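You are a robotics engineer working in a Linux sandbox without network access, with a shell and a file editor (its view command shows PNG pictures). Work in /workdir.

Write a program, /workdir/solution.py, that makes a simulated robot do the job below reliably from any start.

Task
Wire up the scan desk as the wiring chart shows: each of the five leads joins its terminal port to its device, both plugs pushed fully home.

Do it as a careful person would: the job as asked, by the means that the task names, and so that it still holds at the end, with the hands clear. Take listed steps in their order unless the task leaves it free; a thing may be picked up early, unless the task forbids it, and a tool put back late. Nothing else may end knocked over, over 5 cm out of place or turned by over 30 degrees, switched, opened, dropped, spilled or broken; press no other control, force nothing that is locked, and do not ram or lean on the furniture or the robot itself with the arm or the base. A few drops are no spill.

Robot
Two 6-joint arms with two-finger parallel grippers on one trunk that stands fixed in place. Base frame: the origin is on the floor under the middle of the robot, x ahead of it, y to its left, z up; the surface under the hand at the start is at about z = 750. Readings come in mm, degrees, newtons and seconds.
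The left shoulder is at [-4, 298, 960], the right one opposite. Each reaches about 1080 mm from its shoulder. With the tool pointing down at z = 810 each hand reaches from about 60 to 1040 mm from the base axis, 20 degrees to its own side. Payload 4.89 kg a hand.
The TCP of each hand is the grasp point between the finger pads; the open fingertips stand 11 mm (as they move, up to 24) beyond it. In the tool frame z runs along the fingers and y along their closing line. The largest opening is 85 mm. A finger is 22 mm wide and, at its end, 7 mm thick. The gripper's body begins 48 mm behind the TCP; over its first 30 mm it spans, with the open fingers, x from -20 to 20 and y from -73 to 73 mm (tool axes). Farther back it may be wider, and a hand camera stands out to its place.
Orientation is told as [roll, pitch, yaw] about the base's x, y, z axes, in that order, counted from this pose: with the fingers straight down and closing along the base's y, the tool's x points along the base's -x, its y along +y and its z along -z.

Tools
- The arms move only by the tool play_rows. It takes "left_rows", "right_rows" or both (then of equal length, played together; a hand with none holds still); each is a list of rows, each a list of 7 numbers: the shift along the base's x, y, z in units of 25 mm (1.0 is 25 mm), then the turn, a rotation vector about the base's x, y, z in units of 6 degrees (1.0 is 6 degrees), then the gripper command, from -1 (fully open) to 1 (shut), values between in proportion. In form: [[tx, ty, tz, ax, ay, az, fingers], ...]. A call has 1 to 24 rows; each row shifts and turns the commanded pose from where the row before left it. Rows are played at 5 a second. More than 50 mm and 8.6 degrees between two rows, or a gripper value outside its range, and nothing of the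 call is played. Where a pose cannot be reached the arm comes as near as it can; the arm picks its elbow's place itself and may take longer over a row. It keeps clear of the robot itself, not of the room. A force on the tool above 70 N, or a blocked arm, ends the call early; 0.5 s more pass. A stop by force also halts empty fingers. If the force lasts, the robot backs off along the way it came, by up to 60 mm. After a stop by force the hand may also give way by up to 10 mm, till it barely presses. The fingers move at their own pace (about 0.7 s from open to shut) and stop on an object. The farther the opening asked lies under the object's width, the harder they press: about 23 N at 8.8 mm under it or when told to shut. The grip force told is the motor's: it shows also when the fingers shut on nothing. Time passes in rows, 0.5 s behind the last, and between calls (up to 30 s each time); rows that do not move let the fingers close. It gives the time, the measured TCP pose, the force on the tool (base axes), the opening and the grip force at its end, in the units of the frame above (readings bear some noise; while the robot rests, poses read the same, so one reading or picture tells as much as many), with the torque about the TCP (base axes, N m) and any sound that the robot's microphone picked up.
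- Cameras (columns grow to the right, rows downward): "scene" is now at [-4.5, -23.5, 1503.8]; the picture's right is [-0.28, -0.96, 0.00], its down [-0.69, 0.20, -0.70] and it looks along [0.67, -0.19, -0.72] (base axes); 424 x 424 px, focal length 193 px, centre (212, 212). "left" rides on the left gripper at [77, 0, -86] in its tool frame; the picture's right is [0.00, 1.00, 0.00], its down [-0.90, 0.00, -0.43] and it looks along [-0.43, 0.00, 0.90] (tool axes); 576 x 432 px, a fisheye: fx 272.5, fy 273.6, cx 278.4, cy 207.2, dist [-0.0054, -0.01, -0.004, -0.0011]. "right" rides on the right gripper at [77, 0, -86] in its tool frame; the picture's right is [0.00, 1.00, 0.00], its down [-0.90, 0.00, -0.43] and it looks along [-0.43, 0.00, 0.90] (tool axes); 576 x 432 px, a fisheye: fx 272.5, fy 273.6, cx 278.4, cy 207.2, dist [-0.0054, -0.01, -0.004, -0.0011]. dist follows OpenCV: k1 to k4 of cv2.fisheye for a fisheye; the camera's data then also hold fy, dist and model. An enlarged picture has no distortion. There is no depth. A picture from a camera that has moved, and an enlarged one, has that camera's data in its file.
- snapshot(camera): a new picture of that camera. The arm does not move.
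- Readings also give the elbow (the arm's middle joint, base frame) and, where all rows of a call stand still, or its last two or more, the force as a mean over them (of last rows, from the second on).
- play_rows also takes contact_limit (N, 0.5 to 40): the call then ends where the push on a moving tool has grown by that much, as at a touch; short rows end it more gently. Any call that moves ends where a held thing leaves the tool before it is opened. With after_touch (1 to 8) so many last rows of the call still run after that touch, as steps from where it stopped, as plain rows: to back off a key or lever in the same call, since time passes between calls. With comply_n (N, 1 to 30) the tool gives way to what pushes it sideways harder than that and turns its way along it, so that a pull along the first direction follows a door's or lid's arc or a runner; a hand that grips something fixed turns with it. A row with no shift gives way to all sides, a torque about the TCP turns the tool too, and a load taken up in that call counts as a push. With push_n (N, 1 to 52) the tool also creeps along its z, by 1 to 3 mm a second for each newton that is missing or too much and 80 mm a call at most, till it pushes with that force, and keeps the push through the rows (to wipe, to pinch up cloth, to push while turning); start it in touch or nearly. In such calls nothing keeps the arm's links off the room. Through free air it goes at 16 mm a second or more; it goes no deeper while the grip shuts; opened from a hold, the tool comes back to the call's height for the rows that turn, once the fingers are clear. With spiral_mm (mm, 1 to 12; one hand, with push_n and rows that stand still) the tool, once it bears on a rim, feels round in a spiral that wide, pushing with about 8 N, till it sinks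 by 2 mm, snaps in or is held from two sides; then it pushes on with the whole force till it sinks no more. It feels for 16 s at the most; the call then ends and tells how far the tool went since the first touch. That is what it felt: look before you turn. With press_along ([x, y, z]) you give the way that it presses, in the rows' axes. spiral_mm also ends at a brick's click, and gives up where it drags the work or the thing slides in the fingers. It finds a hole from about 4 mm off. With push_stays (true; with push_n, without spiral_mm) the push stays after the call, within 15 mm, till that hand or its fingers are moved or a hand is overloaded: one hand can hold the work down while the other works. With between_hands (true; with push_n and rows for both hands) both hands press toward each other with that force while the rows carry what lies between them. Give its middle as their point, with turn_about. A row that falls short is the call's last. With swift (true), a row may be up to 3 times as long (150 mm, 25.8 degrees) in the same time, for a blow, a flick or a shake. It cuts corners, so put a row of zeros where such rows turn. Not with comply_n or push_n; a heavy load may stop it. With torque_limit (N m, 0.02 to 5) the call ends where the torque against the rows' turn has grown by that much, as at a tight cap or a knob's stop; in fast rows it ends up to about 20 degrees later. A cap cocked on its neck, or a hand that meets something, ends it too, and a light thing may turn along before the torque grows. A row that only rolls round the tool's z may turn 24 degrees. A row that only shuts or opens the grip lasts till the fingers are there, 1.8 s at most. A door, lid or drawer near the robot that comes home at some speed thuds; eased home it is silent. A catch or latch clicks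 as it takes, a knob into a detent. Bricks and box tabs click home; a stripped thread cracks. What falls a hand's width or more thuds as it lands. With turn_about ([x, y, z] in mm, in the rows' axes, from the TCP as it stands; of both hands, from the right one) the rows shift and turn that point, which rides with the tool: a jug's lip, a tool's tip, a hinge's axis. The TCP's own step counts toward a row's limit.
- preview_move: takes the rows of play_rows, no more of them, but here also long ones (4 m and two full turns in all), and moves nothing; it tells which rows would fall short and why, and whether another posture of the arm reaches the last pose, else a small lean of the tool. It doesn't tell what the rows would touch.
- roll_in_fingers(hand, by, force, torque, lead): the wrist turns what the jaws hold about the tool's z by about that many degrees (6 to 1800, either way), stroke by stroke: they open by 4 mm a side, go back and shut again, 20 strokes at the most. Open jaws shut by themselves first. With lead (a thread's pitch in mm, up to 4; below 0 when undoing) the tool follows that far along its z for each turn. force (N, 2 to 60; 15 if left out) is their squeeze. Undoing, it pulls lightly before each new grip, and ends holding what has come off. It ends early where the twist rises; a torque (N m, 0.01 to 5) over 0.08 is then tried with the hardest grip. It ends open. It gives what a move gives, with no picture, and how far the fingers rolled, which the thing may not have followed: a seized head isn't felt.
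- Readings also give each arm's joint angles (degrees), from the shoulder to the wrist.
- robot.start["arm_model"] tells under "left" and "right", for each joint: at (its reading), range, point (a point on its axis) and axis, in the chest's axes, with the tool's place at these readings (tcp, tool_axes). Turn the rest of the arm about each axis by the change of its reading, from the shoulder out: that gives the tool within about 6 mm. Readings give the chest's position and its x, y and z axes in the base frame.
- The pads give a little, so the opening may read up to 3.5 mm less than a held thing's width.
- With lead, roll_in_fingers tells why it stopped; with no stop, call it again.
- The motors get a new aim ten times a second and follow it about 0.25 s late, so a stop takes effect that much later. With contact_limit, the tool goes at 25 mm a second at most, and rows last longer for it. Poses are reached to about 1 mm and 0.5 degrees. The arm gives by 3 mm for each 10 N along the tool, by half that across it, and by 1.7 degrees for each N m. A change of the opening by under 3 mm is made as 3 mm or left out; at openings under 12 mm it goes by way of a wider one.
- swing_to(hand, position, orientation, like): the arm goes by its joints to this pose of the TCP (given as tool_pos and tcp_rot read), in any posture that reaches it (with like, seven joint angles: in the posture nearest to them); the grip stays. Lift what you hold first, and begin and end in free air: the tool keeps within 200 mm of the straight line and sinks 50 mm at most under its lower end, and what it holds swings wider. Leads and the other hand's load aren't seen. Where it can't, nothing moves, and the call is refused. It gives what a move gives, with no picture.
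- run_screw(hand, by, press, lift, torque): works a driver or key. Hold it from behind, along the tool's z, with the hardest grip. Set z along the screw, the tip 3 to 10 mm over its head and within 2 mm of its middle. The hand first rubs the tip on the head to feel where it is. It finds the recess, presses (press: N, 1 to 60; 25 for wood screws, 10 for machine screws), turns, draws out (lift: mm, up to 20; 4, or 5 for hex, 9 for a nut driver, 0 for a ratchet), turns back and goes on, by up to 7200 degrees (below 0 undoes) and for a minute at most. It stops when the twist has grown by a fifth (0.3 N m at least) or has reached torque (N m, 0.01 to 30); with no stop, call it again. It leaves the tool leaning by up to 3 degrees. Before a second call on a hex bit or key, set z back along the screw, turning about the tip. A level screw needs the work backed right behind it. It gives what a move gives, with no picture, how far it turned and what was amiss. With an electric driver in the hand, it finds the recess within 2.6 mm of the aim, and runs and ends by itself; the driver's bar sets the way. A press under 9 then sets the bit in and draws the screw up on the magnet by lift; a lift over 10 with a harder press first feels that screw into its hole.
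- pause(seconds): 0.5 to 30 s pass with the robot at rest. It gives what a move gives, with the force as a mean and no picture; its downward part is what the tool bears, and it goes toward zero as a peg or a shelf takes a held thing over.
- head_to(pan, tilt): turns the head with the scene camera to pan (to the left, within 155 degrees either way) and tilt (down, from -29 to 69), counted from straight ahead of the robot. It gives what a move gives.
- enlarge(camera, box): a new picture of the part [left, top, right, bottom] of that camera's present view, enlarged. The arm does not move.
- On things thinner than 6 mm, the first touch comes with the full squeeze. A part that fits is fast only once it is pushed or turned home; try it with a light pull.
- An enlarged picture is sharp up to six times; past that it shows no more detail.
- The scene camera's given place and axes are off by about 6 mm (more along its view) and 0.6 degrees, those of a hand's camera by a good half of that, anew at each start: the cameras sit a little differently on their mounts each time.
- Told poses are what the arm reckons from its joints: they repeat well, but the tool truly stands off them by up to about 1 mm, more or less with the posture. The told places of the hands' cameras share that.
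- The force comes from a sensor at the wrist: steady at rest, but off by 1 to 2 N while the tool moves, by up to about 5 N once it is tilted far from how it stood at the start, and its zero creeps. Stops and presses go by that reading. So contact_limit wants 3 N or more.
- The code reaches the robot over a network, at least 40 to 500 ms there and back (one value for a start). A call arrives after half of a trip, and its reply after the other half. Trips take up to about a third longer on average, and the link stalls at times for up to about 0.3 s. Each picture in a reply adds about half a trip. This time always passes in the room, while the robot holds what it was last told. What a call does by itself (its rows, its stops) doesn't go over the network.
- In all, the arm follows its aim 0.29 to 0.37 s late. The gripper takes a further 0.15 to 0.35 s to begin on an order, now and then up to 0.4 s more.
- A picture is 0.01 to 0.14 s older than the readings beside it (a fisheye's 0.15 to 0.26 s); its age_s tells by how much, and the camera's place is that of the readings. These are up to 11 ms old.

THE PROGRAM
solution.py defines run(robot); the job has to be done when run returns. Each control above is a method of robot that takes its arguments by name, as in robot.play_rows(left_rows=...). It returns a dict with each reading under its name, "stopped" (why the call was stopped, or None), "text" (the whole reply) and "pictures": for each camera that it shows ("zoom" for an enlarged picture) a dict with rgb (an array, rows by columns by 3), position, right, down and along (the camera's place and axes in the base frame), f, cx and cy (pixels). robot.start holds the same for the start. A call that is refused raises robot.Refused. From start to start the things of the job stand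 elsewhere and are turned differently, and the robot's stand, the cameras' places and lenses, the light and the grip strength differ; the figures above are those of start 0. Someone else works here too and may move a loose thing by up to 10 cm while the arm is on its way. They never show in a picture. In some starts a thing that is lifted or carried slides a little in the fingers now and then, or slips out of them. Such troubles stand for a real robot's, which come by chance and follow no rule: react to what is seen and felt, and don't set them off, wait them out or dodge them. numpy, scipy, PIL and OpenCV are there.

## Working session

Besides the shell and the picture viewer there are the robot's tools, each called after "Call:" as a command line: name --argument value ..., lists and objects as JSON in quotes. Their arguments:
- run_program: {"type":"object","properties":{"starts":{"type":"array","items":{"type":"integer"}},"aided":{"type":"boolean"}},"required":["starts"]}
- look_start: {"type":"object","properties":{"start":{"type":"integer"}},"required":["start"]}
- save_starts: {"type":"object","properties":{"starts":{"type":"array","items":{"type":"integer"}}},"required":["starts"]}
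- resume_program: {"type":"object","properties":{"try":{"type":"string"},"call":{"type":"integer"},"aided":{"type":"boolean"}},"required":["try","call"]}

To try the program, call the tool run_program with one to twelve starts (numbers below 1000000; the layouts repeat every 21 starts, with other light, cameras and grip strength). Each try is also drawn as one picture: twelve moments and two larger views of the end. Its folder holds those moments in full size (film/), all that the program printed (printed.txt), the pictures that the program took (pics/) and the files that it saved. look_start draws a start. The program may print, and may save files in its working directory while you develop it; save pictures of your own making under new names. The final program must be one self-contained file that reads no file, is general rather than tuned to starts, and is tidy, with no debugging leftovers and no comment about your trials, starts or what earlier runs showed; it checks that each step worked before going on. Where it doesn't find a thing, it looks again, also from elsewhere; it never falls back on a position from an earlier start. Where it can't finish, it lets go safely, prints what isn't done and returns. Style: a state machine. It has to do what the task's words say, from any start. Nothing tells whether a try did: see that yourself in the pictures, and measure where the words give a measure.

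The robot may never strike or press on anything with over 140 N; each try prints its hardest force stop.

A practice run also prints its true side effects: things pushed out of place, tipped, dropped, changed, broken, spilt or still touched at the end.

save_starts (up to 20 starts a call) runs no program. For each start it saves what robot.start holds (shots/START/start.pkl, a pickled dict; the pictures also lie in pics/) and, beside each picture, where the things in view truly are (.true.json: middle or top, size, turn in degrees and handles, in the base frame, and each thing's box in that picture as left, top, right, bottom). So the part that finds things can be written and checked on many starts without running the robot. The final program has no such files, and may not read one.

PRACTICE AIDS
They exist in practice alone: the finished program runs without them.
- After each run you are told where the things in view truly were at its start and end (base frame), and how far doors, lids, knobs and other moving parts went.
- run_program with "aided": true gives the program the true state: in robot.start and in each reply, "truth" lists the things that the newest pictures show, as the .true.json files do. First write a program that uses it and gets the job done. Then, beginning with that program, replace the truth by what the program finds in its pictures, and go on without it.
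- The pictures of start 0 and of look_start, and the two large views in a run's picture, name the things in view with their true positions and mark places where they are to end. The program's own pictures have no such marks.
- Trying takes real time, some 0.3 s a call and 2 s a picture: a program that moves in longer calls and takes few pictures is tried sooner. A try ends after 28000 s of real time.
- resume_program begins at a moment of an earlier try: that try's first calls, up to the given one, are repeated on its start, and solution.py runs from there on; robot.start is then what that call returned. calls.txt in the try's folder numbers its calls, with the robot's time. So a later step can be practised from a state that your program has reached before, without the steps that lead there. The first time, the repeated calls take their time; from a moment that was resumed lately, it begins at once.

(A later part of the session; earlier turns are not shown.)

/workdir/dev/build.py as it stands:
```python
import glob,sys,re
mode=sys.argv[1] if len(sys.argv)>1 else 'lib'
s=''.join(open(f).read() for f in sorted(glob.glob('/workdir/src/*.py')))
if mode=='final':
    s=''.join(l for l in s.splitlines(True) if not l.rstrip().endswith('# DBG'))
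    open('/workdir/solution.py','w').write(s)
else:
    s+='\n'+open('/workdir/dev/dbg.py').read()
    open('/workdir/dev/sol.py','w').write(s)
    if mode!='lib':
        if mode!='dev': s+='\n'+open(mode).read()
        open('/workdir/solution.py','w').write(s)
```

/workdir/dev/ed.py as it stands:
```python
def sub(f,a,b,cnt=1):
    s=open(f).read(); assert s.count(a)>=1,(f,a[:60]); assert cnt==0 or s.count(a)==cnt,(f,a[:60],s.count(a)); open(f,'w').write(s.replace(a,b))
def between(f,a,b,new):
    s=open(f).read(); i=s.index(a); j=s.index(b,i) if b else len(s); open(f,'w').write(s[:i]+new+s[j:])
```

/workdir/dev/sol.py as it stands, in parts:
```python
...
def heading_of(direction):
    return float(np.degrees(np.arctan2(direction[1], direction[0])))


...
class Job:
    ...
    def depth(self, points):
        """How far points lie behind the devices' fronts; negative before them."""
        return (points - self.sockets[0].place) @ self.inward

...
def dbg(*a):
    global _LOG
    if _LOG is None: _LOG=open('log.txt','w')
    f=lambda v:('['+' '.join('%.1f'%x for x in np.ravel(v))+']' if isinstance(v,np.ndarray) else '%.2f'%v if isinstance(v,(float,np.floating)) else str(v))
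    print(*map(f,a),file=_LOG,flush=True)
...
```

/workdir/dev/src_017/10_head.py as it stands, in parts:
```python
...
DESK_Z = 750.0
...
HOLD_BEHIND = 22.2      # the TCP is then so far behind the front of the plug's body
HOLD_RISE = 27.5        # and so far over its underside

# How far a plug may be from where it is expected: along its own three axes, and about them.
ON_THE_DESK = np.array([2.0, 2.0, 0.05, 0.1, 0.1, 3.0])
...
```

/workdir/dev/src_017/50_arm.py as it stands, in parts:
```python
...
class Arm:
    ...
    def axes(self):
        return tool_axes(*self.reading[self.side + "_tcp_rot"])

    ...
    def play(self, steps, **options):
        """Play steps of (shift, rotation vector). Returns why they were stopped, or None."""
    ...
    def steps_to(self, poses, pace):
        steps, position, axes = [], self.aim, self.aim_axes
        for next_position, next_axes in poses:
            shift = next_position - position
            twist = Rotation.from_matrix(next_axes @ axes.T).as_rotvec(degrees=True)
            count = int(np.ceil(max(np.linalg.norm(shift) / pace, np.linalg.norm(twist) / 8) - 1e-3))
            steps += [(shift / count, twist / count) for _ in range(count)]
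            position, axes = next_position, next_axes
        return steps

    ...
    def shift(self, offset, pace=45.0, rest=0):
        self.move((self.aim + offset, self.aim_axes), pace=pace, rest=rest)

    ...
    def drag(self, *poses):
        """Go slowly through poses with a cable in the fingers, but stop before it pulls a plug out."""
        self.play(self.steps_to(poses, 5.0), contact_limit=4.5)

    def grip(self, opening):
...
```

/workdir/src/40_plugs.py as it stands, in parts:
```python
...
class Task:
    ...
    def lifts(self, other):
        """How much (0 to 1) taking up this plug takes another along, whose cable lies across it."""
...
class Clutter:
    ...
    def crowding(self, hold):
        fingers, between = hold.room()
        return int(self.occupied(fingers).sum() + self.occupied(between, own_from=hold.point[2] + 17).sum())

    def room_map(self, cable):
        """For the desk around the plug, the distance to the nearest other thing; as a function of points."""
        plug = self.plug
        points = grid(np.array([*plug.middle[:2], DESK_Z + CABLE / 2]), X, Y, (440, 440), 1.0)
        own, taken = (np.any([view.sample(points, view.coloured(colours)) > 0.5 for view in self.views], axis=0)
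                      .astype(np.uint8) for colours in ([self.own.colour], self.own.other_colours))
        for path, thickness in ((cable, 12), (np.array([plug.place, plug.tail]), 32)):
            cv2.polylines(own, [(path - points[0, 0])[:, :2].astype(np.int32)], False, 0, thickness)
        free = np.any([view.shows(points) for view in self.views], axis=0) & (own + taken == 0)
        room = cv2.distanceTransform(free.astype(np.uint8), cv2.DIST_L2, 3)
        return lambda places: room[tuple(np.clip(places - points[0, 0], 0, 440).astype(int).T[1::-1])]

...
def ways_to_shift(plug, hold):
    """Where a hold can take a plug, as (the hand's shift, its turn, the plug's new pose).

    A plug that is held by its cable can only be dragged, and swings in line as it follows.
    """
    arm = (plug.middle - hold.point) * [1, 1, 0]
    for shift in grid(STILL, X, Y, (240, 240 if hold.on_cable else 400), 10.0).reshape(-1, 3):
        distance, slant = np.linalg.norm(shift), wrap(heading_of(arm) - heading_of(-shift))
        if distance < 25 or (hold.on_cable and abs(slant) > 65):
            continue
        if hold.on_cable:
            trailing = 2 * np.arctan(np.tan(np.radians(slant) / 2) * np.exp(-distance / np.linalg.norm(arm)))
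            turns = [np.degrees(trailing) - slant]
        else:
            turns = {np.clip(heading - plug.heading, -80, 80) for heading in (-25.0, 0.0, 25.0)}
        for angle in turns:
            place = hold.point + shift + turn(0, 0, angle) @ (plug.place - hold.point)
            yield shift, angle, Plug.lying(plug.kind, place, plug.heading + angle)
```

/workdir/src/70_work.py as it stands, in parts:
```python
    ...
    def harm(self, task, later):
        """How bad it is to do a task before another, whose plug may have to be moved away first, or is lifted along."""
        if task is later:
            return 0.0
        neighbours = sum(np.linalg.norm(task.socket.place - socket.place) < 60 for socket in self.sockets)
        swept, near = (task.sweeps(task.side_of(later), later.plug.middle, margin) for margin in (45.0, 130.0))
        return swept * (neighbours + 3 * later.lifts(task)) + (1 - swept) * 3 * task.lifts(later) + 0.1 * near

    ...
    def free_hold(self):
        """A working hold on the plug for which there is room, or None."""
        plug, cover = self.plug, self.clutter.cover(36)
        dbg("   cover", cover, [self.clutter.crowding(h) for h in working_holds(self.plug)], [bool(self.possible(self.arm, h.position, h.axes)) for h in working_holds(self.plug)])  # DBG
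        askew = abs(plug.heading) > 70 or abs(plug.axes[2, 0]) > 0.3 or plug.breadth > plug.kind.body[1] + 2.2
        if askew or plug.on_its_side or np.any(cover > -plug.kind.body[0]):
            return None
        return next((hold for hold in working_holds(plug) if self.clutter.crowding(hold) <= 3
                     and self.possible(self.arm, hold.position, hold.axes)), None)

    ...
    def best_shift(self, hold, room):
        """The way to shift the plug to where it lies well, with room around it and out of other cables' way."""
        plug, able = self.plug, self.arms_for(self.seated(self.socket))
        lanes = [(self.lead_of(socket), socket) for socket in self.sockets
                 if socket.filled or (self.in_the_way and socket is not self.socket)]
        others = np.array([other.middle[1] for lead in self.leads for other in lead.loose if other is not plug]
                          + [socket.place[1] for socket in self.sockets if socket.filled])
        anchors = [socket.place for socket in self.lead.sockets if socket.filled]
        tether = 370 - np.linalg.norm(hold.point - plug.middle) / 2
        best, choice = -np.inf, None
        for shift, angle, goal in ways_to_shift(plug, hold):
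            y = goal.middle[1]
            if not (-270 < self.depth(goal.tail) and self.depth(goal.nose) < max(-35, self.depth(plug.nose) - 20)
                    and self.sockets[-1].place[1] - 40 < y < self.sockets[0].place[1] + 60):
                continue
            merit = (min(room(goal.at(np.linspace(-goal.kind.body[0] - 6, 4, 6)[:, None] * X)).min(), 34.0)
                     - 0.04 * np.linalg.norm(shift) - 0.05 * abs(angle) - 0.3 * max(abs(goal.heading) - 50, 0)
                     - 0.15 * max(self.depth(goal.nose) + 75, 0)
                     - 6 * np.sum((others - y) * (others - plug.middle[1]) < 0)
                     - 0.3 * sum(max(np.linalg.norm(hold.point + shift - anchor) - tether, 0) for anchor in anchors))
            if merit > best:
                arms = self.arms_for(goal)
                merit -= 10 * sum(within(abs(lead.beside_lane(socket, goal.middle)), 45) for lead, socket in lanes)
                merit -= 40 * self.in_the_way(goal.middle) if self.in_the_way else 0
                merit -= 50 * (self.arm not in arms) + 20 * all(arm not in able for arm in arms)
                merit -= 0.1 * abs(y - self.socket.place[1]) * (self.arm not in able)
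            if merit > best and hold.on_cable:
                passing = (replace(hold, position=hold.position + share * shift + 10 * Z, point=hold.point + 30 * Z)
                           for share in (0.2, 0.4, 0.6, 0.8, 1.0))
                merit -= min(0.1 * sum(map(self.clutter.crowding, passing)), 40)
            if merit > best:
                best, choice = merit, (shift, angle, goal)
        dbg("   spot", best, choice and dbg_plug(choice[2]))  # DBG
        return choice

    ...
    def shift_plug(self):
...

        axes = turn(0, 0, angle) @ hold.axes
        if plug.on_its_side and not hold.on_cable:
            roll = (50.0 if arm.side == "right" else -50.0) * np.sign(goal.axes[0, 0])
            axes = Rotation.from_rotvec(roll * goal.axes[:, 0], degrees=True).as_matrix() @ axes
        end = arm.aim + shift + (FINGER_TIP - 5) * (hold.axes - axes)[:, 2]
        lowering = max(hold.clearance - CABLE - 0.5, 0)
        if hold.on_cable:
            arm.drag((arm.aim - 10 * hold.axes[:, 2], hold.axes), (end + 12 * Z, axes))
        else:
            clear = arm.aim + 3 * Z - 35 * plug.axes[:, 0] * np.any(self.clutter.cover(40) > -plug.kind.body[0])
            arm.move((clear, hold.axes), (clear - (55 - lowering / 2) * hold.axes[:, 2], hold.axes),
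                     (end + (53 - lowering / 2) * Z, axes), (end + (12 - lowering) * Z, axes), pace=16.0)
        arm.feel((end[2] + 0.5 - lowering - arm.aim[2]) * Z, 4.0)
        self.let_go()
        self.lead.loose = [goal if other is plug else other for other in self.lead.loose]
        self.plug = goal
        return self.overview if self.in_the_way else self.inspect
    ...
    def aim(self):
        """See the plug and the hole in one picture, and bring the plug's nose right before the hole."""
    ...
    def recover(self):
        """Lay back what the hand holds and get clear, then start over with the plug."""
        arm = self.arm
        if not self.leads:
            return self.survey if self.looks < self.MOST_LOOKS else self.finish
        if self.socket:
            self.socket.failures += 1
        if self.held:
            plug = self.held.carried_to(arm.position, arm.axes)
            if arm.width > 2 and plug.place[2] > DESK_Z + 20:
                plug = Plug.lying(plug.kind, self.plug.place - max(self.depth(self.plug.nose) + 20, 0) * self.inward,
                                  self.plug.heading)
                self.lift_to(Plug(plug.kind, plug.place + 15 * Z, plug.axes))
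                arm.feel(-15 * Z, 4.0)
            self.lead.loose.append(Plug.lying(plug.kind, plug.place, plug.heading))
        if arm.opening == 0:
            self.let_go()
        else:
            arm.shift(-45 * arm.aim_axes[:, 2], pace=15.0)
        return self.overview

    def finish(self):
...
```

View /tmp/o.png

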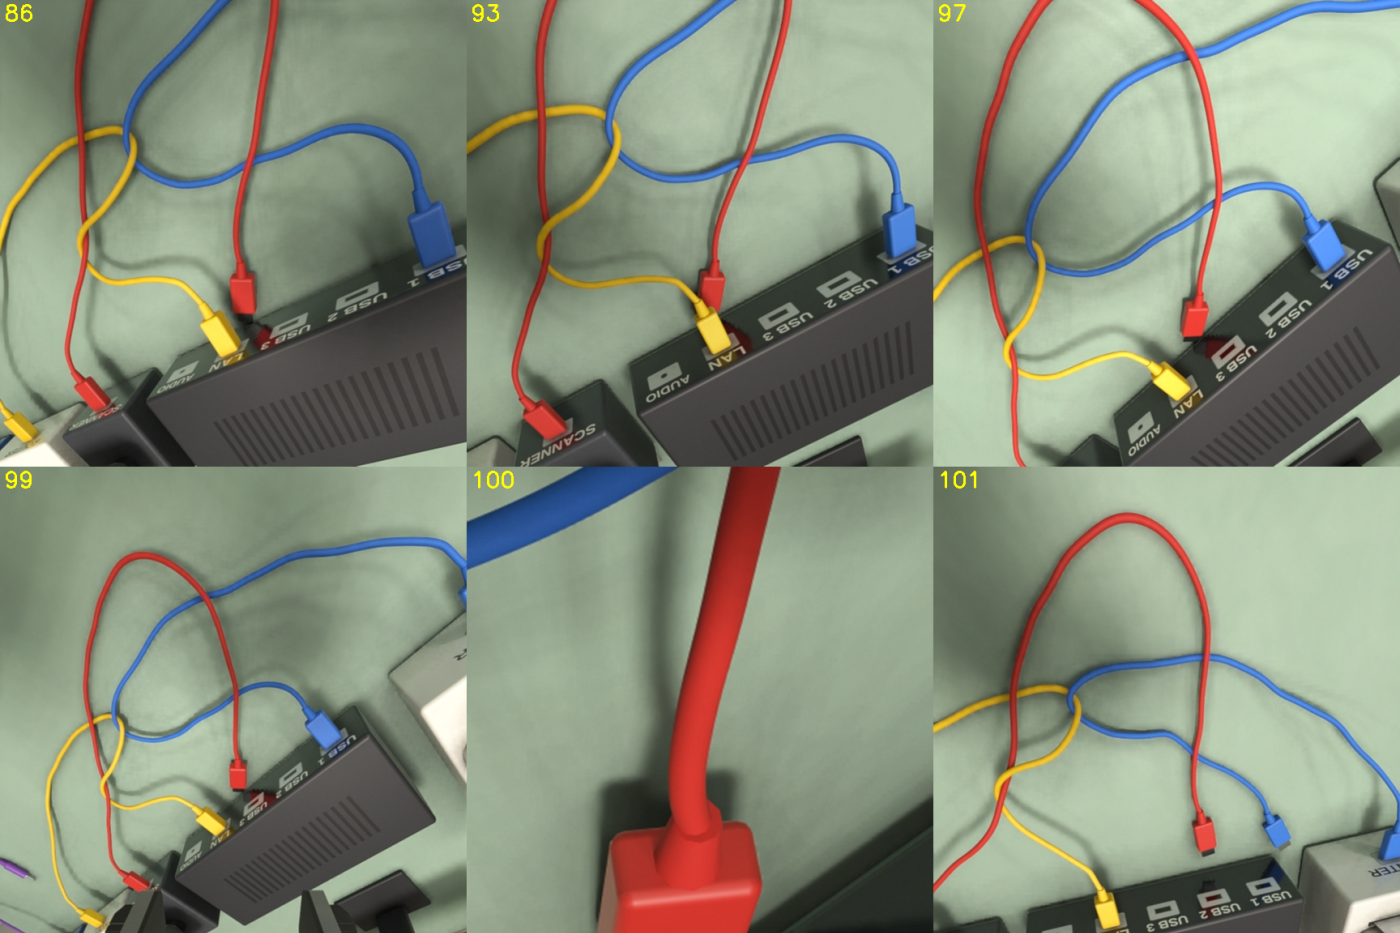

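```bash
cd /workdir && python dev/od.py $(ls runs | grep ^017_ | sed 's/$/:0/') > /tmp/before.txt; python - <<'E'
import sys; sys.path.insert(0,'dev')
from ed import *
# 1: parking in a crowd is dear
sub('src/70_work.py',"swept * (neighbours + 3 * later.lifts(task))","swept * (neighbours ** 2 + 3 * later.lifts(task))")
# 2: backward plugs, wrist range
sub('src/10_head.py',"HOLD_RISE = 27.5        # and so far over its underside\n","HOLD_RISE = 27.5        # and so far over its underside\nMOST_YAW = 125.0        # of a hand, either way\n")
sub('src/70_work.py',"askew = abs(plug.heading) > 70 or","askew = abs(plug.heading) > MOST_YAW or")
sub('src/40_plugs.py',"""    arm = (plug.middle - hold.point) * [1, 1, 0]
""","""    arm, yaw = (plug.middle - hold.point) * [1, 1, 0], heading_of(-hold.axes[:, 0])
    turning_range = max(-80, -MOST_YAW - yaw), min(80, MOST_YAW - yaw)
""")
sub('src/40_plugs.py',"""            turns = [np.degrees(trailing) - slant]
        else:
            turns = {np.clip(heading - plug.heading, -80, 80) for heading in (-25.0, 0.0, 25.0)}
        for angle in turns:
""","""            turns = [np.degrees(trailing) - slant]
        else:
            turns = np.array([-25.0, 0.0, 25.0]) - plug.heading
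        for angle in set(np.clip(turns, *turning_range)):
""")
sub('src/50_arm.py',"""            count = int(np.ceil(max(np.linalg.norm(shift) / pace""","""            if twist[2] * (heading_of(-next_axes[:, 0]) - heading_of(-axes[:, 0])) < -90 ** 2:
                twist *= 1 - 360 / np.linalg.norm(twist)        # the short way round would overwind the wrist
            count = int(np.ceil(max(np.linalg.norm(shift) / pace""")
sub('src/70_work.py',"""        else:
            arm.shift(-45 * arm.aim_axes[:, 2], pace=15.0)
        return self.overview""","""        elif arm.aim[2] < DESK_Z + 100:
            arm.shift(-45 * arm.aim_axes[:, 2], pace=15.0)
        return self.overview""")
# 4: repeated shifts go forward
sub('src/70_work.py',"""        tether = 370 - np.linalg.norm(hold.point - plug.middle) / 2
""","""        tether = 370 - np.linalg.norm(hold.point - plug.middle) / 2
        hooked = self.shifts > 1 and not hold.on_cable      # a cable that came along slides off if the plug goes ahead
""")
sub('src/70_work.py',"""                     - 0.15 * max(self.depth(goal.nose) + 75, 0)
""","""                     - 0.15 * max(self.depth(goal.nose) + 75, 0) + 0.3 * hooked * min(shift @ plug.axes[:, 0], 30)
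""")
# 5: dragging
between('src/70_work.py',"                passing = (replace(hold","            if merit > best:\n                best, choice","""                merit -= min(0.1 * self.clutter.crowding_along(hold, shift), 40)
""")
sub('src/40_plugs.py',"""    def room_map(self, cable):""","""    def crowding_along(self, hold, shift):
        \"\"\"How much is in the fingers' way as they drag a cable low over the desk.\"\"\"
        raised = replace(hold, position=hold.position + 10 * Z, point=hold.point + 30 * Z)
        return sum(self.crowding(replace(raised, position=raised.position + share * shift))
                   for share in (0.2, 0.4, 0.6, 0.8, 1.0))

    def room_map(self, cable):""")
sub('src/70_work.py',"""            arm.drag((arm.aim - 10 * hold.axes[:, 2], hold.axes), (end + 12 * Z, axes))
""","""            rise = 42.0 if self.clutter.crowding_along(hold, shift) > 40 else 11.0
            dbg("   drag", self.clutter.crowding_along(hold, shift))  # DBG
            arm.drag((arm.aim - rise * hold.axes[:, 2], hold.axes), (end + rise * Z, axes))
""")
sub('src/50_arm.py',"""        \"\"\"Go slowly through poses with a cable in the fingers, but stop before it pulls a plug out.\"\"\"
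        self.play(self.steps_to(poses, 5.0), contact_limit=4.5)
""","""        \"\"\"Go slowly through poses with a cable in the fingers. Where it snags, stop and give it some slack.\"\"\"
        start = self.aim
        if self.play(self.steps_to(poses, 5.0), contact_limit=4.5):
            back = (start - self.aim) * [1, 1, 0]
            self.shift(back * 25 / max(np.linalg.norm(back), 25), pace=5.0)
""")
E
python dev/build.py lib; python dev/od.py $(ls runs | grep ^017_ | sed 's/$/:0/') > /tmp/after.txt; cat /tmp/before.txt; echo; diff /tmp/before.txt /tmp/after.txt | grep '^>' | cut -c3-; python dev/sum.py 017 | grep -v "^#" | sed 's/v[0-9]* ([^)]*)//g; s/ c c c.*END/ END/' | tr -s ' ' | tr '\n' ' ' | sed 's/END \([0-9]*\)/END \1\n/g' | cut -c1-260
```

```text
start23 err [ 1. -0.] t5.7,0.4 [(5,7,0.4)]  1 2 9 4 0 3 park6(-43) 8 park5(-64) 7 5 6
start25 err [ 0. -2.] t5.5,0.4 [(7,5,0.29),(6,8,0.27)]  9 2 1 5 park6(-92) 8 7 4 6 3 0
start26 err [-1. -0.] t5.5,0.4 []  0 9 2 park6(-144) 8 park5(-144) 7 4 5 3 1 6
start30 err [ 2. -1.] t5.3,0.4 [(2,4,0.31),(7,5,0.2),(6,8,0.26)]  1 9 0 park6(-151) 8 park5(-150) 7 4 2 5 3 6
start31 err [1. 2.] t5.5,0.4 [(7,5,0.18),(6,8,0.29)]  0 9 1 5 park6(-140) 8 7 4 2 3 6
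start34 err [1. 2.] t5.6,0.4 [(1,3,0.28),(4,2,0.21),(8,6,0.42),(8,9,0.12)]  9 5 0 1 2 park6(-90) 8 7 4 6 3
start35 err [-1.  2.] t6.7,0.5 [(5,7,0.4)]  0 1 9 2 park6(-55) 8 park5(-131) 7 4 5 3 6
start36 err [1. 1.] t6.3,0.4 []  9 0 1 park6(-151) 8 5 6 7 2 4 3
start38 err [ 1. -0.] t6.1,0.5 [(5,7,0.24),(8,6,0.26)]  9 0 2 park3(+66) 1 park6(-100) 8 park5(-100) 7 4 5 3 6
start39 err [-0. -1.] t6.1,0.4 [(2,4,0.08),(7,5,0.28)]  9 1 5 0 park6(-37) 8 7 4 2 6 3
start41 err [ 1. -0.] t5.9,0.4 [(3,1,0.43),(8,6,0.29)]  9 5 0 park6(-31) 8 7 4 2 1 3 6
start84 err [-0.  1.] t6.3,0.4 [(0,1,0.5),(3,2,0.11),(8,6,0.36)]  9 2 park6(-61) 8 park5(-97) 7 4 3 1 0 5 6

start23 err [ 1. -0.] t6.0,0.4 [(5,7,0.4)]  1 2 9 4 0 3 park6(-43) 8 park5(-64) 7 5 6
start25 err [ 0. -2.] t5.8,0.4 [(7,5,0.29),(6,8,0.27)]  9 2 1 park6(-92) 8 park5(-149) 7 4 5 6 3 0
start30 err [ 2. -1.] t5.4,0.4 [(2,4,0.31),(7,5,0.2),(6,8,0.26)]  1 9 0 park6(-151) 8 park5(-150) 7 4 2 5 3 6
start31 err [1. 2.] t5.4,0.4 [(7,5,0.18),(6,8,0.29)]  0 9 1 5 park6(-140) 8 7 4 2 3 6
start34 err [1. 2.] t5.5,0.4 [(1,3,0.28),(4,2,0.21),(8,6,0.42),(8,9,0.12)]  9 5 0 1 park6(-90) 8 7 4 2 6 3
start35 err [-1.  2.] t5.6,0.4 [(5,7,0.4)]  0 1 9 2 park6(-55) 8 park5(-131) 7 4 5 3 6
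start36 err [1. 1.] t5.6,0.4 []  9 0 1 park6(-151) 8 5 6 7 2 4 3
start38 err [ 1. -0.] t5.5,0.4 [(5,7,0.24),(8,6,0.26)]  9 0 2 park3(+66) 1 park6(-100) 8 park5(-100) 7 4 5 3 6
start39 err [-0. -1.] t5.6,0.4 [(2,4,0.08),(7,5,0.28)]  9 1 5 0 park6(-37) 8 7 4 2 6 3
start41 err [ 1. -0.] t5.6,0.4 [(3,1,0.43),(8,6,0.29)]  9 5 0 park6(-31) 8 7 4 2 1 3 6
start84 err [-0.  1.] t5.6,0.4 [(0,1,0.5),(3,2,0.11),(8,6,0.36)]  9 2 park6(-61) 8 park5(-97) 7 4 3 1 0 5 6
 s1 s2 s9 s4 s0 s3   461 clear8:s6 shift@-14c0> s8   565 clear7:s5 shift@-14c0> s7 s5 s6 END 833
  s9 s2 s1   242 clear8:s6 shift@-22c0> s8 s5 s7 s4 s6 s3 s0 END 693
    70 s0 shift@-57c7> ok s9 s2   270 clear8:s6 shift@-18c0> s8   370 clear7:s5 shift@-14c0L> s7 s4 s5 s3 s1 s6 END 772
  s1 s9 s0 s2   255 clear8:s6 shift@-18c0> s8   337 clear7:s5 shift@-14c0> s7 s4   465 s5 shift@-43c6L> shift@-30c2L> ok s3 s6 END 686
  s0 s9 s5 s1   307 clear6:s8 shift@-10Hc1> s6 s7   470 s8 shift@-139c17L> shift@-10c0> shift@-90c12> shift@-14Hc2L> !!the plug can't be laid free s4 s2 s3   814 s8 shift@-22Hc3> !!the right arm fell 93 mm short of its aim !!the right arm fell 428 mm short of 
  s1 s9 s5   216 s0 t(0.5,1) LOST !!the left arm was stopped: stopped in row 7   249 clear8:s6 shift@-14c0> s8   338 s7 t(0.2,1) a(1.3,4) OK[9.0 -0.2 -0.1] s4   433 s2 shift@-167c20> shift@-6c0> shift@-2c1> LOST !!the right arm was stopped: stopped in row   53
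  s0 s1 s9 s2   300 clear8:s6 shift@-14c0> s8   397 clear7:s5 shift@-22c0> s7 s4 s5   604 s3 shift@-65c8> ok s6 END 782
  s9 s0   207 s1 shift@-30Hc2> ok   299 clear8:s6 shift@-14c0> s8 s5 s6 s7   598 s2 shift@-22c0> ok   689 s3 shift@-30c1> ok   780 s4 shift@-14c0> ok END 909
  s9 s0 s2   236 clear1:s3 shift@-14c0> s1   336 clear8:s6 shift@-14c0> s8   432 clear7:s5 shift@-14c0> s7 s4 s5 s3 s6 END 774
  s9 s1 s5 s0 s2   376 clear8:s6 shift@-14c0> s8 s7   536 s4 shift@-43c6L> !!the fingers met something on their way dow   577 s4 shift@-43c9L> shift@-57c10L> POP s4 c c c c c c2:0.0/.00 c2:-5.2/.07 c2:0.0/.00 c c s6   823 s2 shift@-14c3L> ok s3 END 998
  s9 s5 s0   219 clear8:s6 shift@-14c0> s8 s7 s4 s2   457 s1 t(0.8,2) a(1.0,1) OK[8.9 0.3 0.6]   508 s3 t(0.6,2) LOST !!the right arm was stopped: stopped in row s6   592 s3 shift@-6c4L> ok END 690
  s9   126 s0 shift@2Hc14L> ok s2   263 clear8:s6 shift@-14c0> s8   359 clear7:s5 shift@-14c0> s7 s4   510 s3 shift@-6c0> ok s1 s5 s6 END 785
 
```

```bash
cd /workdir && python dev/build.py dev && cp -r src dev/src_018 && python -c "import ast;ast.parse(open('solution.py').read())"
```

```text
(no output)
```

Call:
run_program --starts '[52,55,60,22,24,27,28,29,32,33,37,40]'

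```text
start 52: the program ran to its end; ended at 863 s after 513 calls; force stops 0; side effects: none; picture: runs/018_start52/film.png
truly, at the start (base frame, mm): green lead middle [711.0, 89.0, 752.0]; green plug middle [853.0, 76.0, 755.0], turned -108.0 degrees; green plug middle [832.0, 14.0, 755.0], turned -108.0 degrees; blue lead middle [684.0, -29.0, 754.0]; blue plug middle [818.0, -73.0, 755.0], turned -121.0 degrees; blue plug middle [786.0, -130.0, 755.0], turned -127.0 degrees; red lead middle [717.0, -217.0, 753.0]; red plug middle [854.0, -170.0, 755.0], turned -87.0 degrees; yellow lead middle [662.0, -326.0, 754.0]; yellow plug middle [802.0, -303.0, 757.0], turned -96.0 degrees; yellow plug middle [801.0, -373.0, 757.0], turned -95.0 degrees; purple lead middle [712.0, -419.0, 753.0]; purple plug middle [857.0, -425.0, 755.0], turned -104.0 degrees; purple plug middle [839.0, -488.0, 755.0], turned -107.0 degrees
truly, at the end (base frame, mm): green lead middle [777.0, -28.0, 771.0]; green plug middle [901.0, 125.0, 793.0], turned -90.0 degrees; green plug middle [901.0, -185.0, 793.0], turned -90.0 degrees; blue lead middle [764.0, -71.0, 767.0]; blue plug middle [901.0, -20.0, 793.0], turned -90.0 degrees; blue plug middle [900.0, -140.0, 793.0], turned -90.0 degrees; red lead middle [767.0, -303.0, 768.0]; red plug middle [901.0, -230.0, 793.0], turned -90.0 degrees; yellow lead middle [808.0, -394.0, 774.0]; yellow plug middle [902.0, -275.0, 793.0], turned -90.0 degrees; yellow plug middle [903.0, -517.0, 793.0], turned -90.0 degrees; purple lead middle [784.0, -498.0, 772.0]; purple plug middle [903.0, -320.0, 793.0], turned -90.0 degrees; purple plug middle [903.0, -642.0, 793.0], turned -90.0 degrees
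shift_plug: the fingers shut to 0.0 mm, not on the lead

start 55: the program ran to its end; ended at 828 s after 475 calls; force stops 0; side effects: none; picture: runs/018_start55/film.png
truly, at the start (base frame, mm): green lead middle [700.0, -36.0, 753.0]; green plug middle [795.0, 72.0, 755.0], turned -57.0 degrees; green plug middle [831.0, 15.0, 755.0], turned -52.0 degrees; blue lead middle [708.0, -101.0, 754.0]; blue plug middle [854.0, -88.0, 755.0], turned -97.0 degrees; blue plug middle [837.0, -154.0, 755.0], turned -97.0 degrees; red lead middle [691.0, -203.0, 753.0]; red plug middle [830.0, -223.0, 755.0], turned -107.0 degrees; red plug middle [809.0, -285.0, 755.0], turned -109.0 degrees; yellow lead middle [668.0, -531.0, 755.0]; yellow plug middle [759.0, -420.0, 756.0], turned -61.0 degrees; yellow plug middle [801.0, -473.0, 756.0], turned -50.0 degrees; purple lead middle [650.0, -563.0, 753.0]; purple plug middle [786.0, -523.0, 756.0], turned -71.0 degrees; purple plug middle [792.0, -595.0, 756.0], turned -94.0 degrees
truly, at the end (base frame, mm): green lead middle [778.0, -79.0, 769.0]; green plug middle [901.0, 74.0, 793.0], turned -90.0 degrees; green plug middle [900.0, -235.0, 794.0], turned -90.0 degrees; blue lead middle [777.0, -176.0, 771.0]; blue plug middle [900.0, -70.0, 793.0], turned -90.0 degrees; blue plug middle [900.0, -190.0, 793.0], turned -90.0 degrees; red lead middle [765.0, -360.0, 769.0]; red plug middle [900.0, -461.0, 793.0], turned -90.0 degrees; yellow lead middle [768.0, -447.0, 767.0]; yellow plug middle [902.0, -325.0, 793.0], turned -90.0 degrees; yellow plug middle [902.0, -568.0, 793.0], turned -90.0 degrees; purple lead middle [779.0, -532.0, 770.0]; purple plug middle [903.0, -370.0, 793.0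], turned -90.0 degrees; purple plug middle [903.0, -692.0, 793.0], turned -90.0 degrees
carry: the right arm was stopped: stopped in row 5 (right hand): the held thing left the tool; the commanded pose is now the measured one

start 60: the program ran to its end; ended at 821 s after 508 calls; force stops 0; side effects: none; picture: runs/018_start60/film.png
truly, at the start (base frame, mm): green lead middle [582.0, -9.0, 746.0]; green plug middle [712.0, 47.0, 755.0], turned -80.0 degrees; green plug middle [723.0, -18.0, 755.0], turned -80.0 degrees; blue lead middle [665.0, -188.0, 753.0]; blue plug middle [764.0, -84.0, 755.0], turned -62.0 degrees; blue plug middle [796.0, -141.0, 755.0], turned -62.0 degrees; red lead middle [695.0, -314.0, 755.0]; red plug middle [811.0, -230.0, 755.0], turned -67.0 degrees; yellow lead middle [673.0, -345.0, 754.0]; yellow plug middle [821.0, -385.0, 757.0], turned -107.0 degrees; yellow plug middle [776.0, -425.0, 756.0], turned -117.0 degrees; purple lead middle [638.0, -568.0, 752.0]; purple plug middle [782.0, -578.0, 755.0], turned -107.0 degrees; purple plug middle [763.0, -641.0, 755.0], turned -107.0 degrees
truly, at the end (base frame, mm): green lead middle [778.0, -79.0, 767.0]; green plug middle [901.0, 74.0, 793.0], turned -90.0 degrees; green plug middle [900.0, -235.0, 793.0], turned -90.0 degrees; blue lead middle [805.0, -207.0, 771.0]; blue plug middle [900.0, -70.0, 793.0], turned -90.0 degrees; blue plug middle [900.0, -190.0, 793.0], turned -89.0 degrees; red lead middle [777.0, -328.0, 768.0]; yellow lead middle [819.0, -411.0, 772.0]; yellow plug middle [902.0, -326.0, 793.0], turned -90.0 degrees; yellow plug middle [902.0, -567.0, 793.0], turned -90.0 degrees; purple lead middle [780.0, -534.0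, 768.0]; purple plug middle [903.0, -370.0, 793.0], turned -90.0 degrees; purple plug middle [903.0, -692.0, 793.0], turned -90.0 degrees

start 22: the program ran to its end; ended at 725 s after 406 calls; force stops 0; side effects: none; picture: runs/018_start22/film.png
truly, at the start (base frame, mm): green lead middle [662.0, 104.0, 752.0]; green plug middle [804.0, 98.0, 755.0], turned -106.0 degrees; green plug middle [786.0, 34.0, 755.0], turned -106.0 degrees; blue lead middle [675.0, -154.0, 752.0]; blue plug middle [799.0, -82.0, 755.0], turned -72.0 degrees; blue plug middle [816.0, -146.0, 755.0], turned -75.0 degrees; red lead middle [690.0, -293.0, 752.0]; red plug middle [806.0, -227.0, 755.0], turned -76.0 degrees; red plug middle [842.0, -290.0, 755.0], turned -79.0 degrees; yellow lead middle [724.0, -439.0, 752.0]; yellow plug middle [868.0, -445.0, 756.0], turned -106.0 degrees; yellow plug middle [850.0, -509.0, 756.0], turned -106.0 degrees; purple lead middle [683.0, -609.0, 752.0]; purple plug middle [828.0, -612.0, 755.0], turned -104.0 degrees; purple plug middle [811.0, -676.0, 755.0], turned -105.0 degrees
truly, at the end (base frame, mm): green lead middle [778.0, -84.0, 771.0]; green plug middle [900.0, 75.0, 793.0], turned -90.0 degrees; green plug middle [901.0, -235.0, 793.0], turned -90.0 degrees; blue lead middle [765.0, -121.0, 767.0]; blue plug middle [901.0, -70.0, 793.0], turned -90.0 degrees; blue plug middle [901.0, -190.0, 793.0], turned -90.0 degrees; red lead middle [765.0, -378.0, 769.0]; red plug middle [900.0, -280.0, 793.0], turned -90.0 degrees; red plug middle [901.0, -460.0, 793.0], turned -90.0 degrees; yellow lead middle [769.0, -442.0, 767.0]; yellow plug middle [903.0, -325.0, 793.0], turned -90.0 degrees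; yellow plug middle [903.0, -567.0, 793.0], turned -90.0 degrees; purple lead middle [779.0, -533.0, 770.0]; purple plug middle [903.0, -370.0, 793.0], turned -90.0 degrees; purple plug middle [903.0, -692.0, 793.0], turned -90.0 degrees

start 24: the program ran to its end; ended at 670 s after 442 calls; force stops 0; side effects: none; picture: runs/018_start24/film.png
truly, at the start (base frame, mm): green lead middle [702.0, 61.0, 752.0]; green plug middle [844.0, 72.0, 755.0], turned -99.0 degrees; green plug middle [833.0, 7.0, 755.0], turned -99.0 degrees; blue lead middle [663.0, -123.0, 754.0]; blue plug middle [819.0, -59.0, 755.0], turned -82.0 degrees; blue plug middle [775.0, -137.0, 755.0], turned -70.0 degrees; red lead middle [699.0, -219.0, 754.0]; red plug middle [839.0, -228.0, 755.0], turned -83.0 degrees; yellow lead middle [693.0, -329.0, 752.0]; yellow plug middle [836.0, -305.0, 756.0], turned -94.0 degrees; yellow plug middle [831.0, -371.0, 756.0], turned -95.0 degrees; purple lead middle [642.0, -538.0, 752.0]; purple plug middle [787.0, -544.0, 755.0], turned -106.0 degrees; purple plug middle [769.0, -607.0, 755.0], turned -106.0 degrees
truly, at the end (base frame, mm): green lead middle [777.0, -29.0, 771.0]; green plug middle [901.0, 124.0, 793.0], turned -90.0 degrees; green plug middle [900.0, -185.0, 793.0], turned -90.0 degrees; blue lead middle [764.0, -72.0, 767.0]; blue plug middle [900.0, -20.0, 793.0], turned -90.0 degrees; blue plug middle [900.0, -140.0, 793.0], turned -90.0 degrees; red lead middle [764.0, -326.0, 769.0]; red plug middle [900.0, -230.0, 793.0], turned -90.0 degrees; red plug middle [900.0, -411.0, 793.0], turned -90.0 degrees; yellow lead middle [769.0, -393.0, 767.0]; yellow plug middle [902.0, -276.0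, 793.0], turned -90.0 degrees; yellow plug middle [902.0, -518.0, 793.0], turned -90.0 degrees; purple lead middle [779.0, -483.0, 770.0]; purple plug middle [903.0, -320.0, 793.0], turned -90.0 degrees; purple plug middle [903.0, -642.0, 793.0], turned -90.0 degrees

start 27: the program ran to its end; ended at 677 s after 451 calls; force stops 0; side effects: none; picture: runs/018_start27/film.png
truly, at the start (base frame, mm): green lead middle [688.0, -11.0, 754.0]; green plug middle [815.0, 82.0, 755.0], turned -71.0 degrees; green plug middle [813.0, 7.0, 755.0], turned -61.0 degrees; blue lead middle [692.0, -122.0, 753.0]; blue plug middle [836.0, -121.0, 755.0], turned -98.0 degrees; red lead middle [695.0, -249.0, 752.0]; red plug middle [828.0, -301.0, 755.0], turned -125.0 degrees; red plug middle [790.0, -356.0, 755.0], turned -125.0 degrees; yellow lead middle [703.0, -393.0, 752.0]; yellow plug middle [844.0, -424.0, 756.0], turned -116.0 degrees; yellow plug middle [815.0, -484.0, 756.0], turned -116.0 degrees; purple lead middle [703.0, -576.0, 752.0]; purple plug middle [848.0, -573.0, 755.0], turned -102.0 degrees; purple plug middle [834.0, -637.0, 755.0], turned -102.0 degrees
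truly, at the end (base frame, mm): green lead middle [777.0, -79.0, 771.0]; green plug middle [900.0, 75.0, 793.0], turned -90.0 degrees; green plug middle [901.0, -235.0, 793.0], turned -90.0 degrees; blue lead middle [764.0, -138.0, 767.0]; blue plug middle [901.0, -70.0, 793.0], turned -90.0 degrees; blue plug middle [900.0, -190.0, 793.0], turned -90.0 degrees; red lead middle [765.0, -364.0, 768.0]; red plug middle [900.0, -280.0, 793.0], turned -90.0 degrees; red plug middle [901.0, -460.0, 793.0], turned -90.0 degrees; yellow lead middle [768.0, -450.0, 768.0]; yellow plug middle [903.0, -325.0, 793.0], turned -90.0 degrees; yellow plug middle [902.0, -567.0, 793.0], turned -90.0 degrees; purple lead middle [779.0, -533.0, 770.0]; purple plug middle [903.0, -370.0, 793.0], turned -90.0 degrees; purple plug middle [903.0, -692.0, 793.0], turned -90.0 degrees

start 28: the program ran to its end; ended at 623 s after 427 calls; force stops 0; side effects: none; picture: runs/018_start28/film.png
truly, at the start (base frame, mm): green lead middle [706.0, -63.0, 752.0]; green plug middle [804.0, 40.0, 755.0], turned -57.0 degrees; green plug middle [840.0, -16.0, 755.0], turned -57.0 degrees; blue lead middle [655.0, -224.0, 752.0]; blue plug middle [763.0, -131.0, 755.0], turned -63.0 degrees; blue plug middle [793.0, -189.0, 755.0], turned -63.0 degrees; red lead middle [697.0, -305.0, 754.0]; red plug middle [828.0, -360.0, 755.0], turned -100.0 degrees; yellow lead middle [683.0, -462.0, 754.0]; yellow plug middle [826.0, -420.0, 756.0], turned -83.0 degrees; yellow plug middle [822.0, -495.0, 756.0], turned -89.0 degrees; purple lead middle [700.0, -585.0, 752.0]; purple plug middle [839.0, -624.0, 755.0], turned -118.0 degrees; purple plug middle [809.0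, -681.0, 755.0], turned -118.0 degrees
truly, at the end (base frame, mm): green lead middle [777.0, -79.0, 771.0]; green plug middle [900.0, 75.0, 793.0], turned -90.0 degrees; green plug middle [901.0, -235.0, 793.0], turned -90.0 degrees; blue lead middle [764.0, -141.0, 767.0]; blue plug middle [901.0, -70.0, 793.0], turned -90.0 degrees; blue plug middle [901.0, -190.0, 793.0], turned -90.0 degrees; red lead middle [765.0, -364.0, 768.0]; red plug middle [900.0, -280.0, 793.0], turned -90.0 degrees; red plug middle [901.0, -460.0, 793.0], turned -90.0 degrees; yellow lead middle [768.0, -450.0, 768.0]; yellow plug middle [903.0, -325.0, 793.0], turned -90.0 degrees; yellow plug middle [903.0, -567.0, 793.0], turned -90.0 degrees; purple lead middle [779.0, -533.0, 770.0]; purple plug middle [903.0, -370.0, 793.0], turned -90.0 degrees; purple plug middle [903.0, -692.0, 793.0], turned -90.0 degrees

start 29: the program ran to its end; ended at 811 s after 451 calls; force stops 0; side effects: none; picture: runs/018_start29/film.png
truly, at the start (base frame, mm): green lead middle [602.0, -9.0, 750.0]; green plug middle [724.0, 63.0, 755.0], turned -73.0 degrees; green plug middle [744.0, 0.0, 755.0], turned -73.0 degrees; blue lead middle [711.0, -171.0, 752.0]; blue plug middle [848.0, -131.0, 755.0], turned -87.0 degrees; blue plug middle [851.0, -197.0, 755.0], turned -87.0 degrees; red lead middle [690.0, -321.0, 752.0]; red plug middle [830.0, -350.0, 755.0], turned -88.0 degrees; yellow lead middle [719.0, -477.0, 752.0]; yellow plug middle [855.0, -431.0, 756.0], turned -84.0 degrees; yellow plug middle [862.0, -496.0, 756.0], turned -84.0 degrees; purple lead middle [672.0, -700.0, 752.0]; purple plug middle [768.0, -592.0, 755.0], turned -55.0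 degrees; purple plug middle [806.0, -646.0, 755.0], turned -55.0 degrees
truly, at the end (base frame, mm): green lead middle [777.0, -79.0, 771.0]; green plug middle [900.0, 75.0, 793.0], turned -90.0 degrees; green plug middle [900.0, -235.0, 793.0], turned -90.0 degrees; blue lead middle [764.0, -141.0, 767.0]; blue plug middle [900.0, -70.0, 793.0], turned -90.0 degrees; blue plug middle [901.0, -190.0, 793.0], turned -90.0 degrees; red lead middle [765.0, -364.0, 768.0]; red plug middle [900.0, -460.0, 793.0], turned -90.0 degrees; yellow lead middle [768.0, -450.0, 768.0]; yellow plug middle [903.0, -325.0, 793.0], turned -90.0 degrees; yellow plug middle [903.0, -567.0, 793.0], turned -90.0 degrees; purple lead middle [779.0, -533.0, 770.0]; purple plug middle [903.0, -370.0, 793.0], turned -90.0 degrees; purple plug middle [903.0, -692.0, 793.0], turned -90.0 degrees

start 32: the program ran to its end; ended at 599 s after 405 calls; force stops 0; side effects: none; picture: runs/018_start32/film.png
truly, at the start (base frame, mm): green lead middle [691.0, 5.0, 753.0]; green plug middle [819.0, 65.0, 755.0], turned -79.0 degrees; green plug middle [835.0, 2.0, 755.0], turned -81.0 degrees; blue lead middle [695.0, -36.0, 753.0]; blue plug middle [826.0, -93.0, 755.0], turned -128.0 degrees; blue plug middle [786.0, -145.0, 755.0], turned -127.0 degrees; red lead middle [719.0, -221.0, 752.0]; yellow lead middle [666.0, -434.0, 752.0]; yellow plug middle [808.0, -414.0, 756.0], turned -95.0 degrees; yellow plug middle [802.0, -480.0, 756.0], turned -95.0 degrees; purple lead middle [719.0, -704.0, 752.0]; purple plug middle [817.0, -597.0, 755.0], turned -56.0 degrees; purple plug middle [854.0, -651.0, 755.0], turned -56.0 degrees
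truly, at the end (base frame, mm): green lead middle [778.0, -79.0, 769.0]; green plug middle [900.0, 75.0, 793.0], turned -90.0 degrees; green plug middle [901.0, -235.0, 793.0], turned -90.0 degrees; blue lead middle [764.0, -132.0, 768.0]; blue plug middle [900.0, -70.0, 793.0], turned -90.0 degrees; blue plug middle [900.0, -190.0, 793.0], turned -90.0 degrees; red lead middle [770.0, -404.0, 769.0]; yellow lead middle [769.0, -443.0, 767.0]; yellow plug middle [903.0, -325.0, 793.0], turned -90.0 degrees; yellow plug middle [903.0, -567.0, 793.0], turned -90.0 degrees; purple lead middle [779.0, -533.0, 770.0]; purple plug middle [903.0, -370.0, 793.0], turned -90.0 degrees; purple plug middle [903.0, -692.0, 793.0], turned -90.0 degrees

start 33: the program ran to its end; ended at 648 s after 452 calls; force stops 0; side effects: none; picture: runs/018_start33/film.png
truly, at the start (base frame, mm): green lead middle [697.0, 90.0, 752.0]; green plug middle [839.0, 87.0, 755.0], turned -104.0 degrees; green plug middle [823.0, 23.0, 755.0], turned -105.0 degrees; blue lead middle [714.0, -82.0, 752.0]; blue plug middle [851.0, -118.0, 755.0], turned -118.0 degrees; blue plug middle [820.0, -177.0, 755.0], turned -118.0 degrees; red lead middle [727.0, -283.0, 753.0]; red plug middle [867.0, -257.0, 755.0], turned -92.0 degrees; red plug middle [865.0, -322.0, 755.0], turned -93.0 degrees; yellow lead middle [733.0, -413.0, 752.0]; yellow plug middle [872.0, -374.0, 756.0], turned -94.0 degrees; yellow plug middle [873.0, -440.0, 756.0], turned -89.0 degrees; purple lead middle [683.0, -630.0, 752.0]; purple plug middle [787.0, -529.0, 755.0], turned -59.0 degrees; purple plug middle [821.0, -586.0, 755.0], turned -59.0 degrees
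truly, at the end (base frame, mm): green lead middle [778.0, -84.0, 771.0]; green plug middle [900.0, 75.0, 793.0], turned -90.0 degrees; green plug middle [901.0, -235.0, 793.0], turned -90.0 degrees; blue lead middle [765.0, -121.0, 767.0]; blue plug middle [901.0, -70.0, 793.0], turned -90.0 degrees; blue plug middle [901.0, -190.0, 793.0], turned -90.0 degrees; red lead middle [765.0, -375.0, 768.0]; red plug middle [901.0, -280.0, 793.0], turned -90.0 degrees; yellow lead middle [768.0, -450.0, 768.0]; yellow plug middle [903.0, -325.0, 793.0], turned -90.0 degrees; yellow plug middle [903.0, -567.0, 793.0], turned -90.0 degrees; purple lead middle [779.0, -534.0, 770.0]; purple plug middle [903.0, -370.0, 793.0], turned -90.0 degrees; purple plug middle [903.0, -692.0, 793.0], turned -90.0 degrees

start 37: the program ran to its end; ended at 955 s after 574 calls; force stops 0; side effects: none; picture: runs/018_start37/film.png
truly, at the start (base frame, mm): green lead middle [589.0, 1.0, 748.0]; green plug middle [715.0, 65.0, 755.0], turned -77.0 degrees; green plug middle [731.0, 1.0, 755.0], turned -77.0 degrees; blue lead middle [650.0, -131.0, 754.0]; blue plug middle [783.0, -88.0, 755.0], turned -83.0 degrees; blue plug middle [793.0, -153.0, 755.0], turned -89.0 degrees; red lead middle [719.0, -140.0, 752.0]; red plug middle [857.0, -137.0, 755.0], turned -104.0 degrees; red plug middle [850.0, -203.0, 755.0], turned -101.0 degrees; yellow lead middle [673.0, -414.0, 752.0]; yellow plug middle [817.0, -408.0, 756.0], turned -101.0 degrees; yellow plug middle [804.0, -473.0, 756.0], turned -101.0 degrees; purple lead middle [725.0, -576.0, 752.0]; purple plug middle [868.0, -556.0, 755.0], turned -95.0 degrees; purple plug middle [862.0, -622.0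, 755.0], turned -95.0 degrees
truly, at the end (base frame, mm): green lead middle [778.0, -83.0, 769.0]; green plug middle [900.0, 75.0, 793.0], turned -90.0 degrees; green plug middle [900.0, -235.0, 793.0], turned -90.0 degrees; blue lead middle [778.0, -177.0, 769.0]; blue plug middle [901.0, -70.0, 793.0], turned -90.0 degrees; blue plug middle [900.0, -190.0, 793.0], turned -90.0 degrees; red lead middle [765.0, -359.0, 768.0]; red plug middle [901.0, -280.0, 793.0], turned -90.0 degrees; red plug middle [900.0, -460.0, 793.0], turned -90.0 degrees; yellow lead middle [769.0, -442.0, 767.0]; yellow plug middle [903.0, -325.0, 793.0], turned -90.0 degrees; yellow plug middle [903.0, -567.0, 793.0], turned -90.0 degrees; purple lead middle [779.0, -533.0, 770.0]; purple plug middle [903.0, -370.0, 793.0], turned -90.0 degrees; purple plug middle [903.0, -692.0, 793.0], turned -90.0 degrees
press: the plug doesn't go into the hole
press: the plug doesn't go into the hole

start 40: the program ran to its end; ended at 670 s after 450 calls; force stops 0; side effects: none; picture: runs/018_start40/film.png
truly, at the start (base frame, mm): green lead middle [654.0, 165.0, 752.0]; green plug middle [790.0, 126.0, 755.0], turned -119.0 degrees; green plug middle [758.0, 69.0, 755.0], turned -119.0 degrees; blue lead middle [665.0, -70.0, 752.0]; blue plug middle [806.0, -52.0, 755.0], turned -96.0 degrees; blue plug middle [799.0, -118.0, 755.0], turned -96.0 degrees; red lead middle [681.0, -233.0, 752.0]; red plug middle [818.0, -194.0, 755.0], turned -88.0 degrees; red plug middle [821.0, -260.0, 755.0], turned -88.0 degrees; yellow lead middle [720.0, -459.0, 752.0]; yellow plug middle [825.0, -359.0, 756.0], turned -60.0 degrees; yellow plug middle [858.0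, -416.0, 756.0], turned -60.0 degrees; purple lead middle [652.0, -619.0, 752.0]; purple plug middle [766.0, -529.0, 755.0], turned -65.0 degrees; purple plug middle [793.0, -589.0, 755.0], turned -65.0 degrees
truly, at the end (base frame, mm): green lead middle [777.0, -28.0, 771.0]; green plug middle [900.0, 125.0, 793.0], turned -90.0 degrees; green plug middle [901.0, -185.0, 793.0], turned -90.0 degrees; blue lead middle [764.0, -71.0, 767.0]; blue plug middle [901.0, -20.0, 793.0], turned -90.0 degrees; blue plug middle [901.0, -140.0, 793.0], turned -90.0 degrees; red lead middle [765.0, -326.0, 768.0]; red plug middle [900.0, -230.0, 793.0], turned -90.0 degrees; red plug middle [901.0, -410.0, 793.0], turned -90.0 degrees; yellow lead middle [768.0, -401.0, 767.0]; yellow plug middle [902.0, -275.0, 792.0], turned -90.0 degrees; yellow plug middle [902.0, -517.0, 793.0], turned -90.0 degrees; purple lead middle [779.0, -484.0, 770.0]; purple plug middle [903.0, -320.0, 793.0], turned -90.0 degrees; purple plug middle [903.0, -642.0, 793.0], turned -90.0 degrees
```

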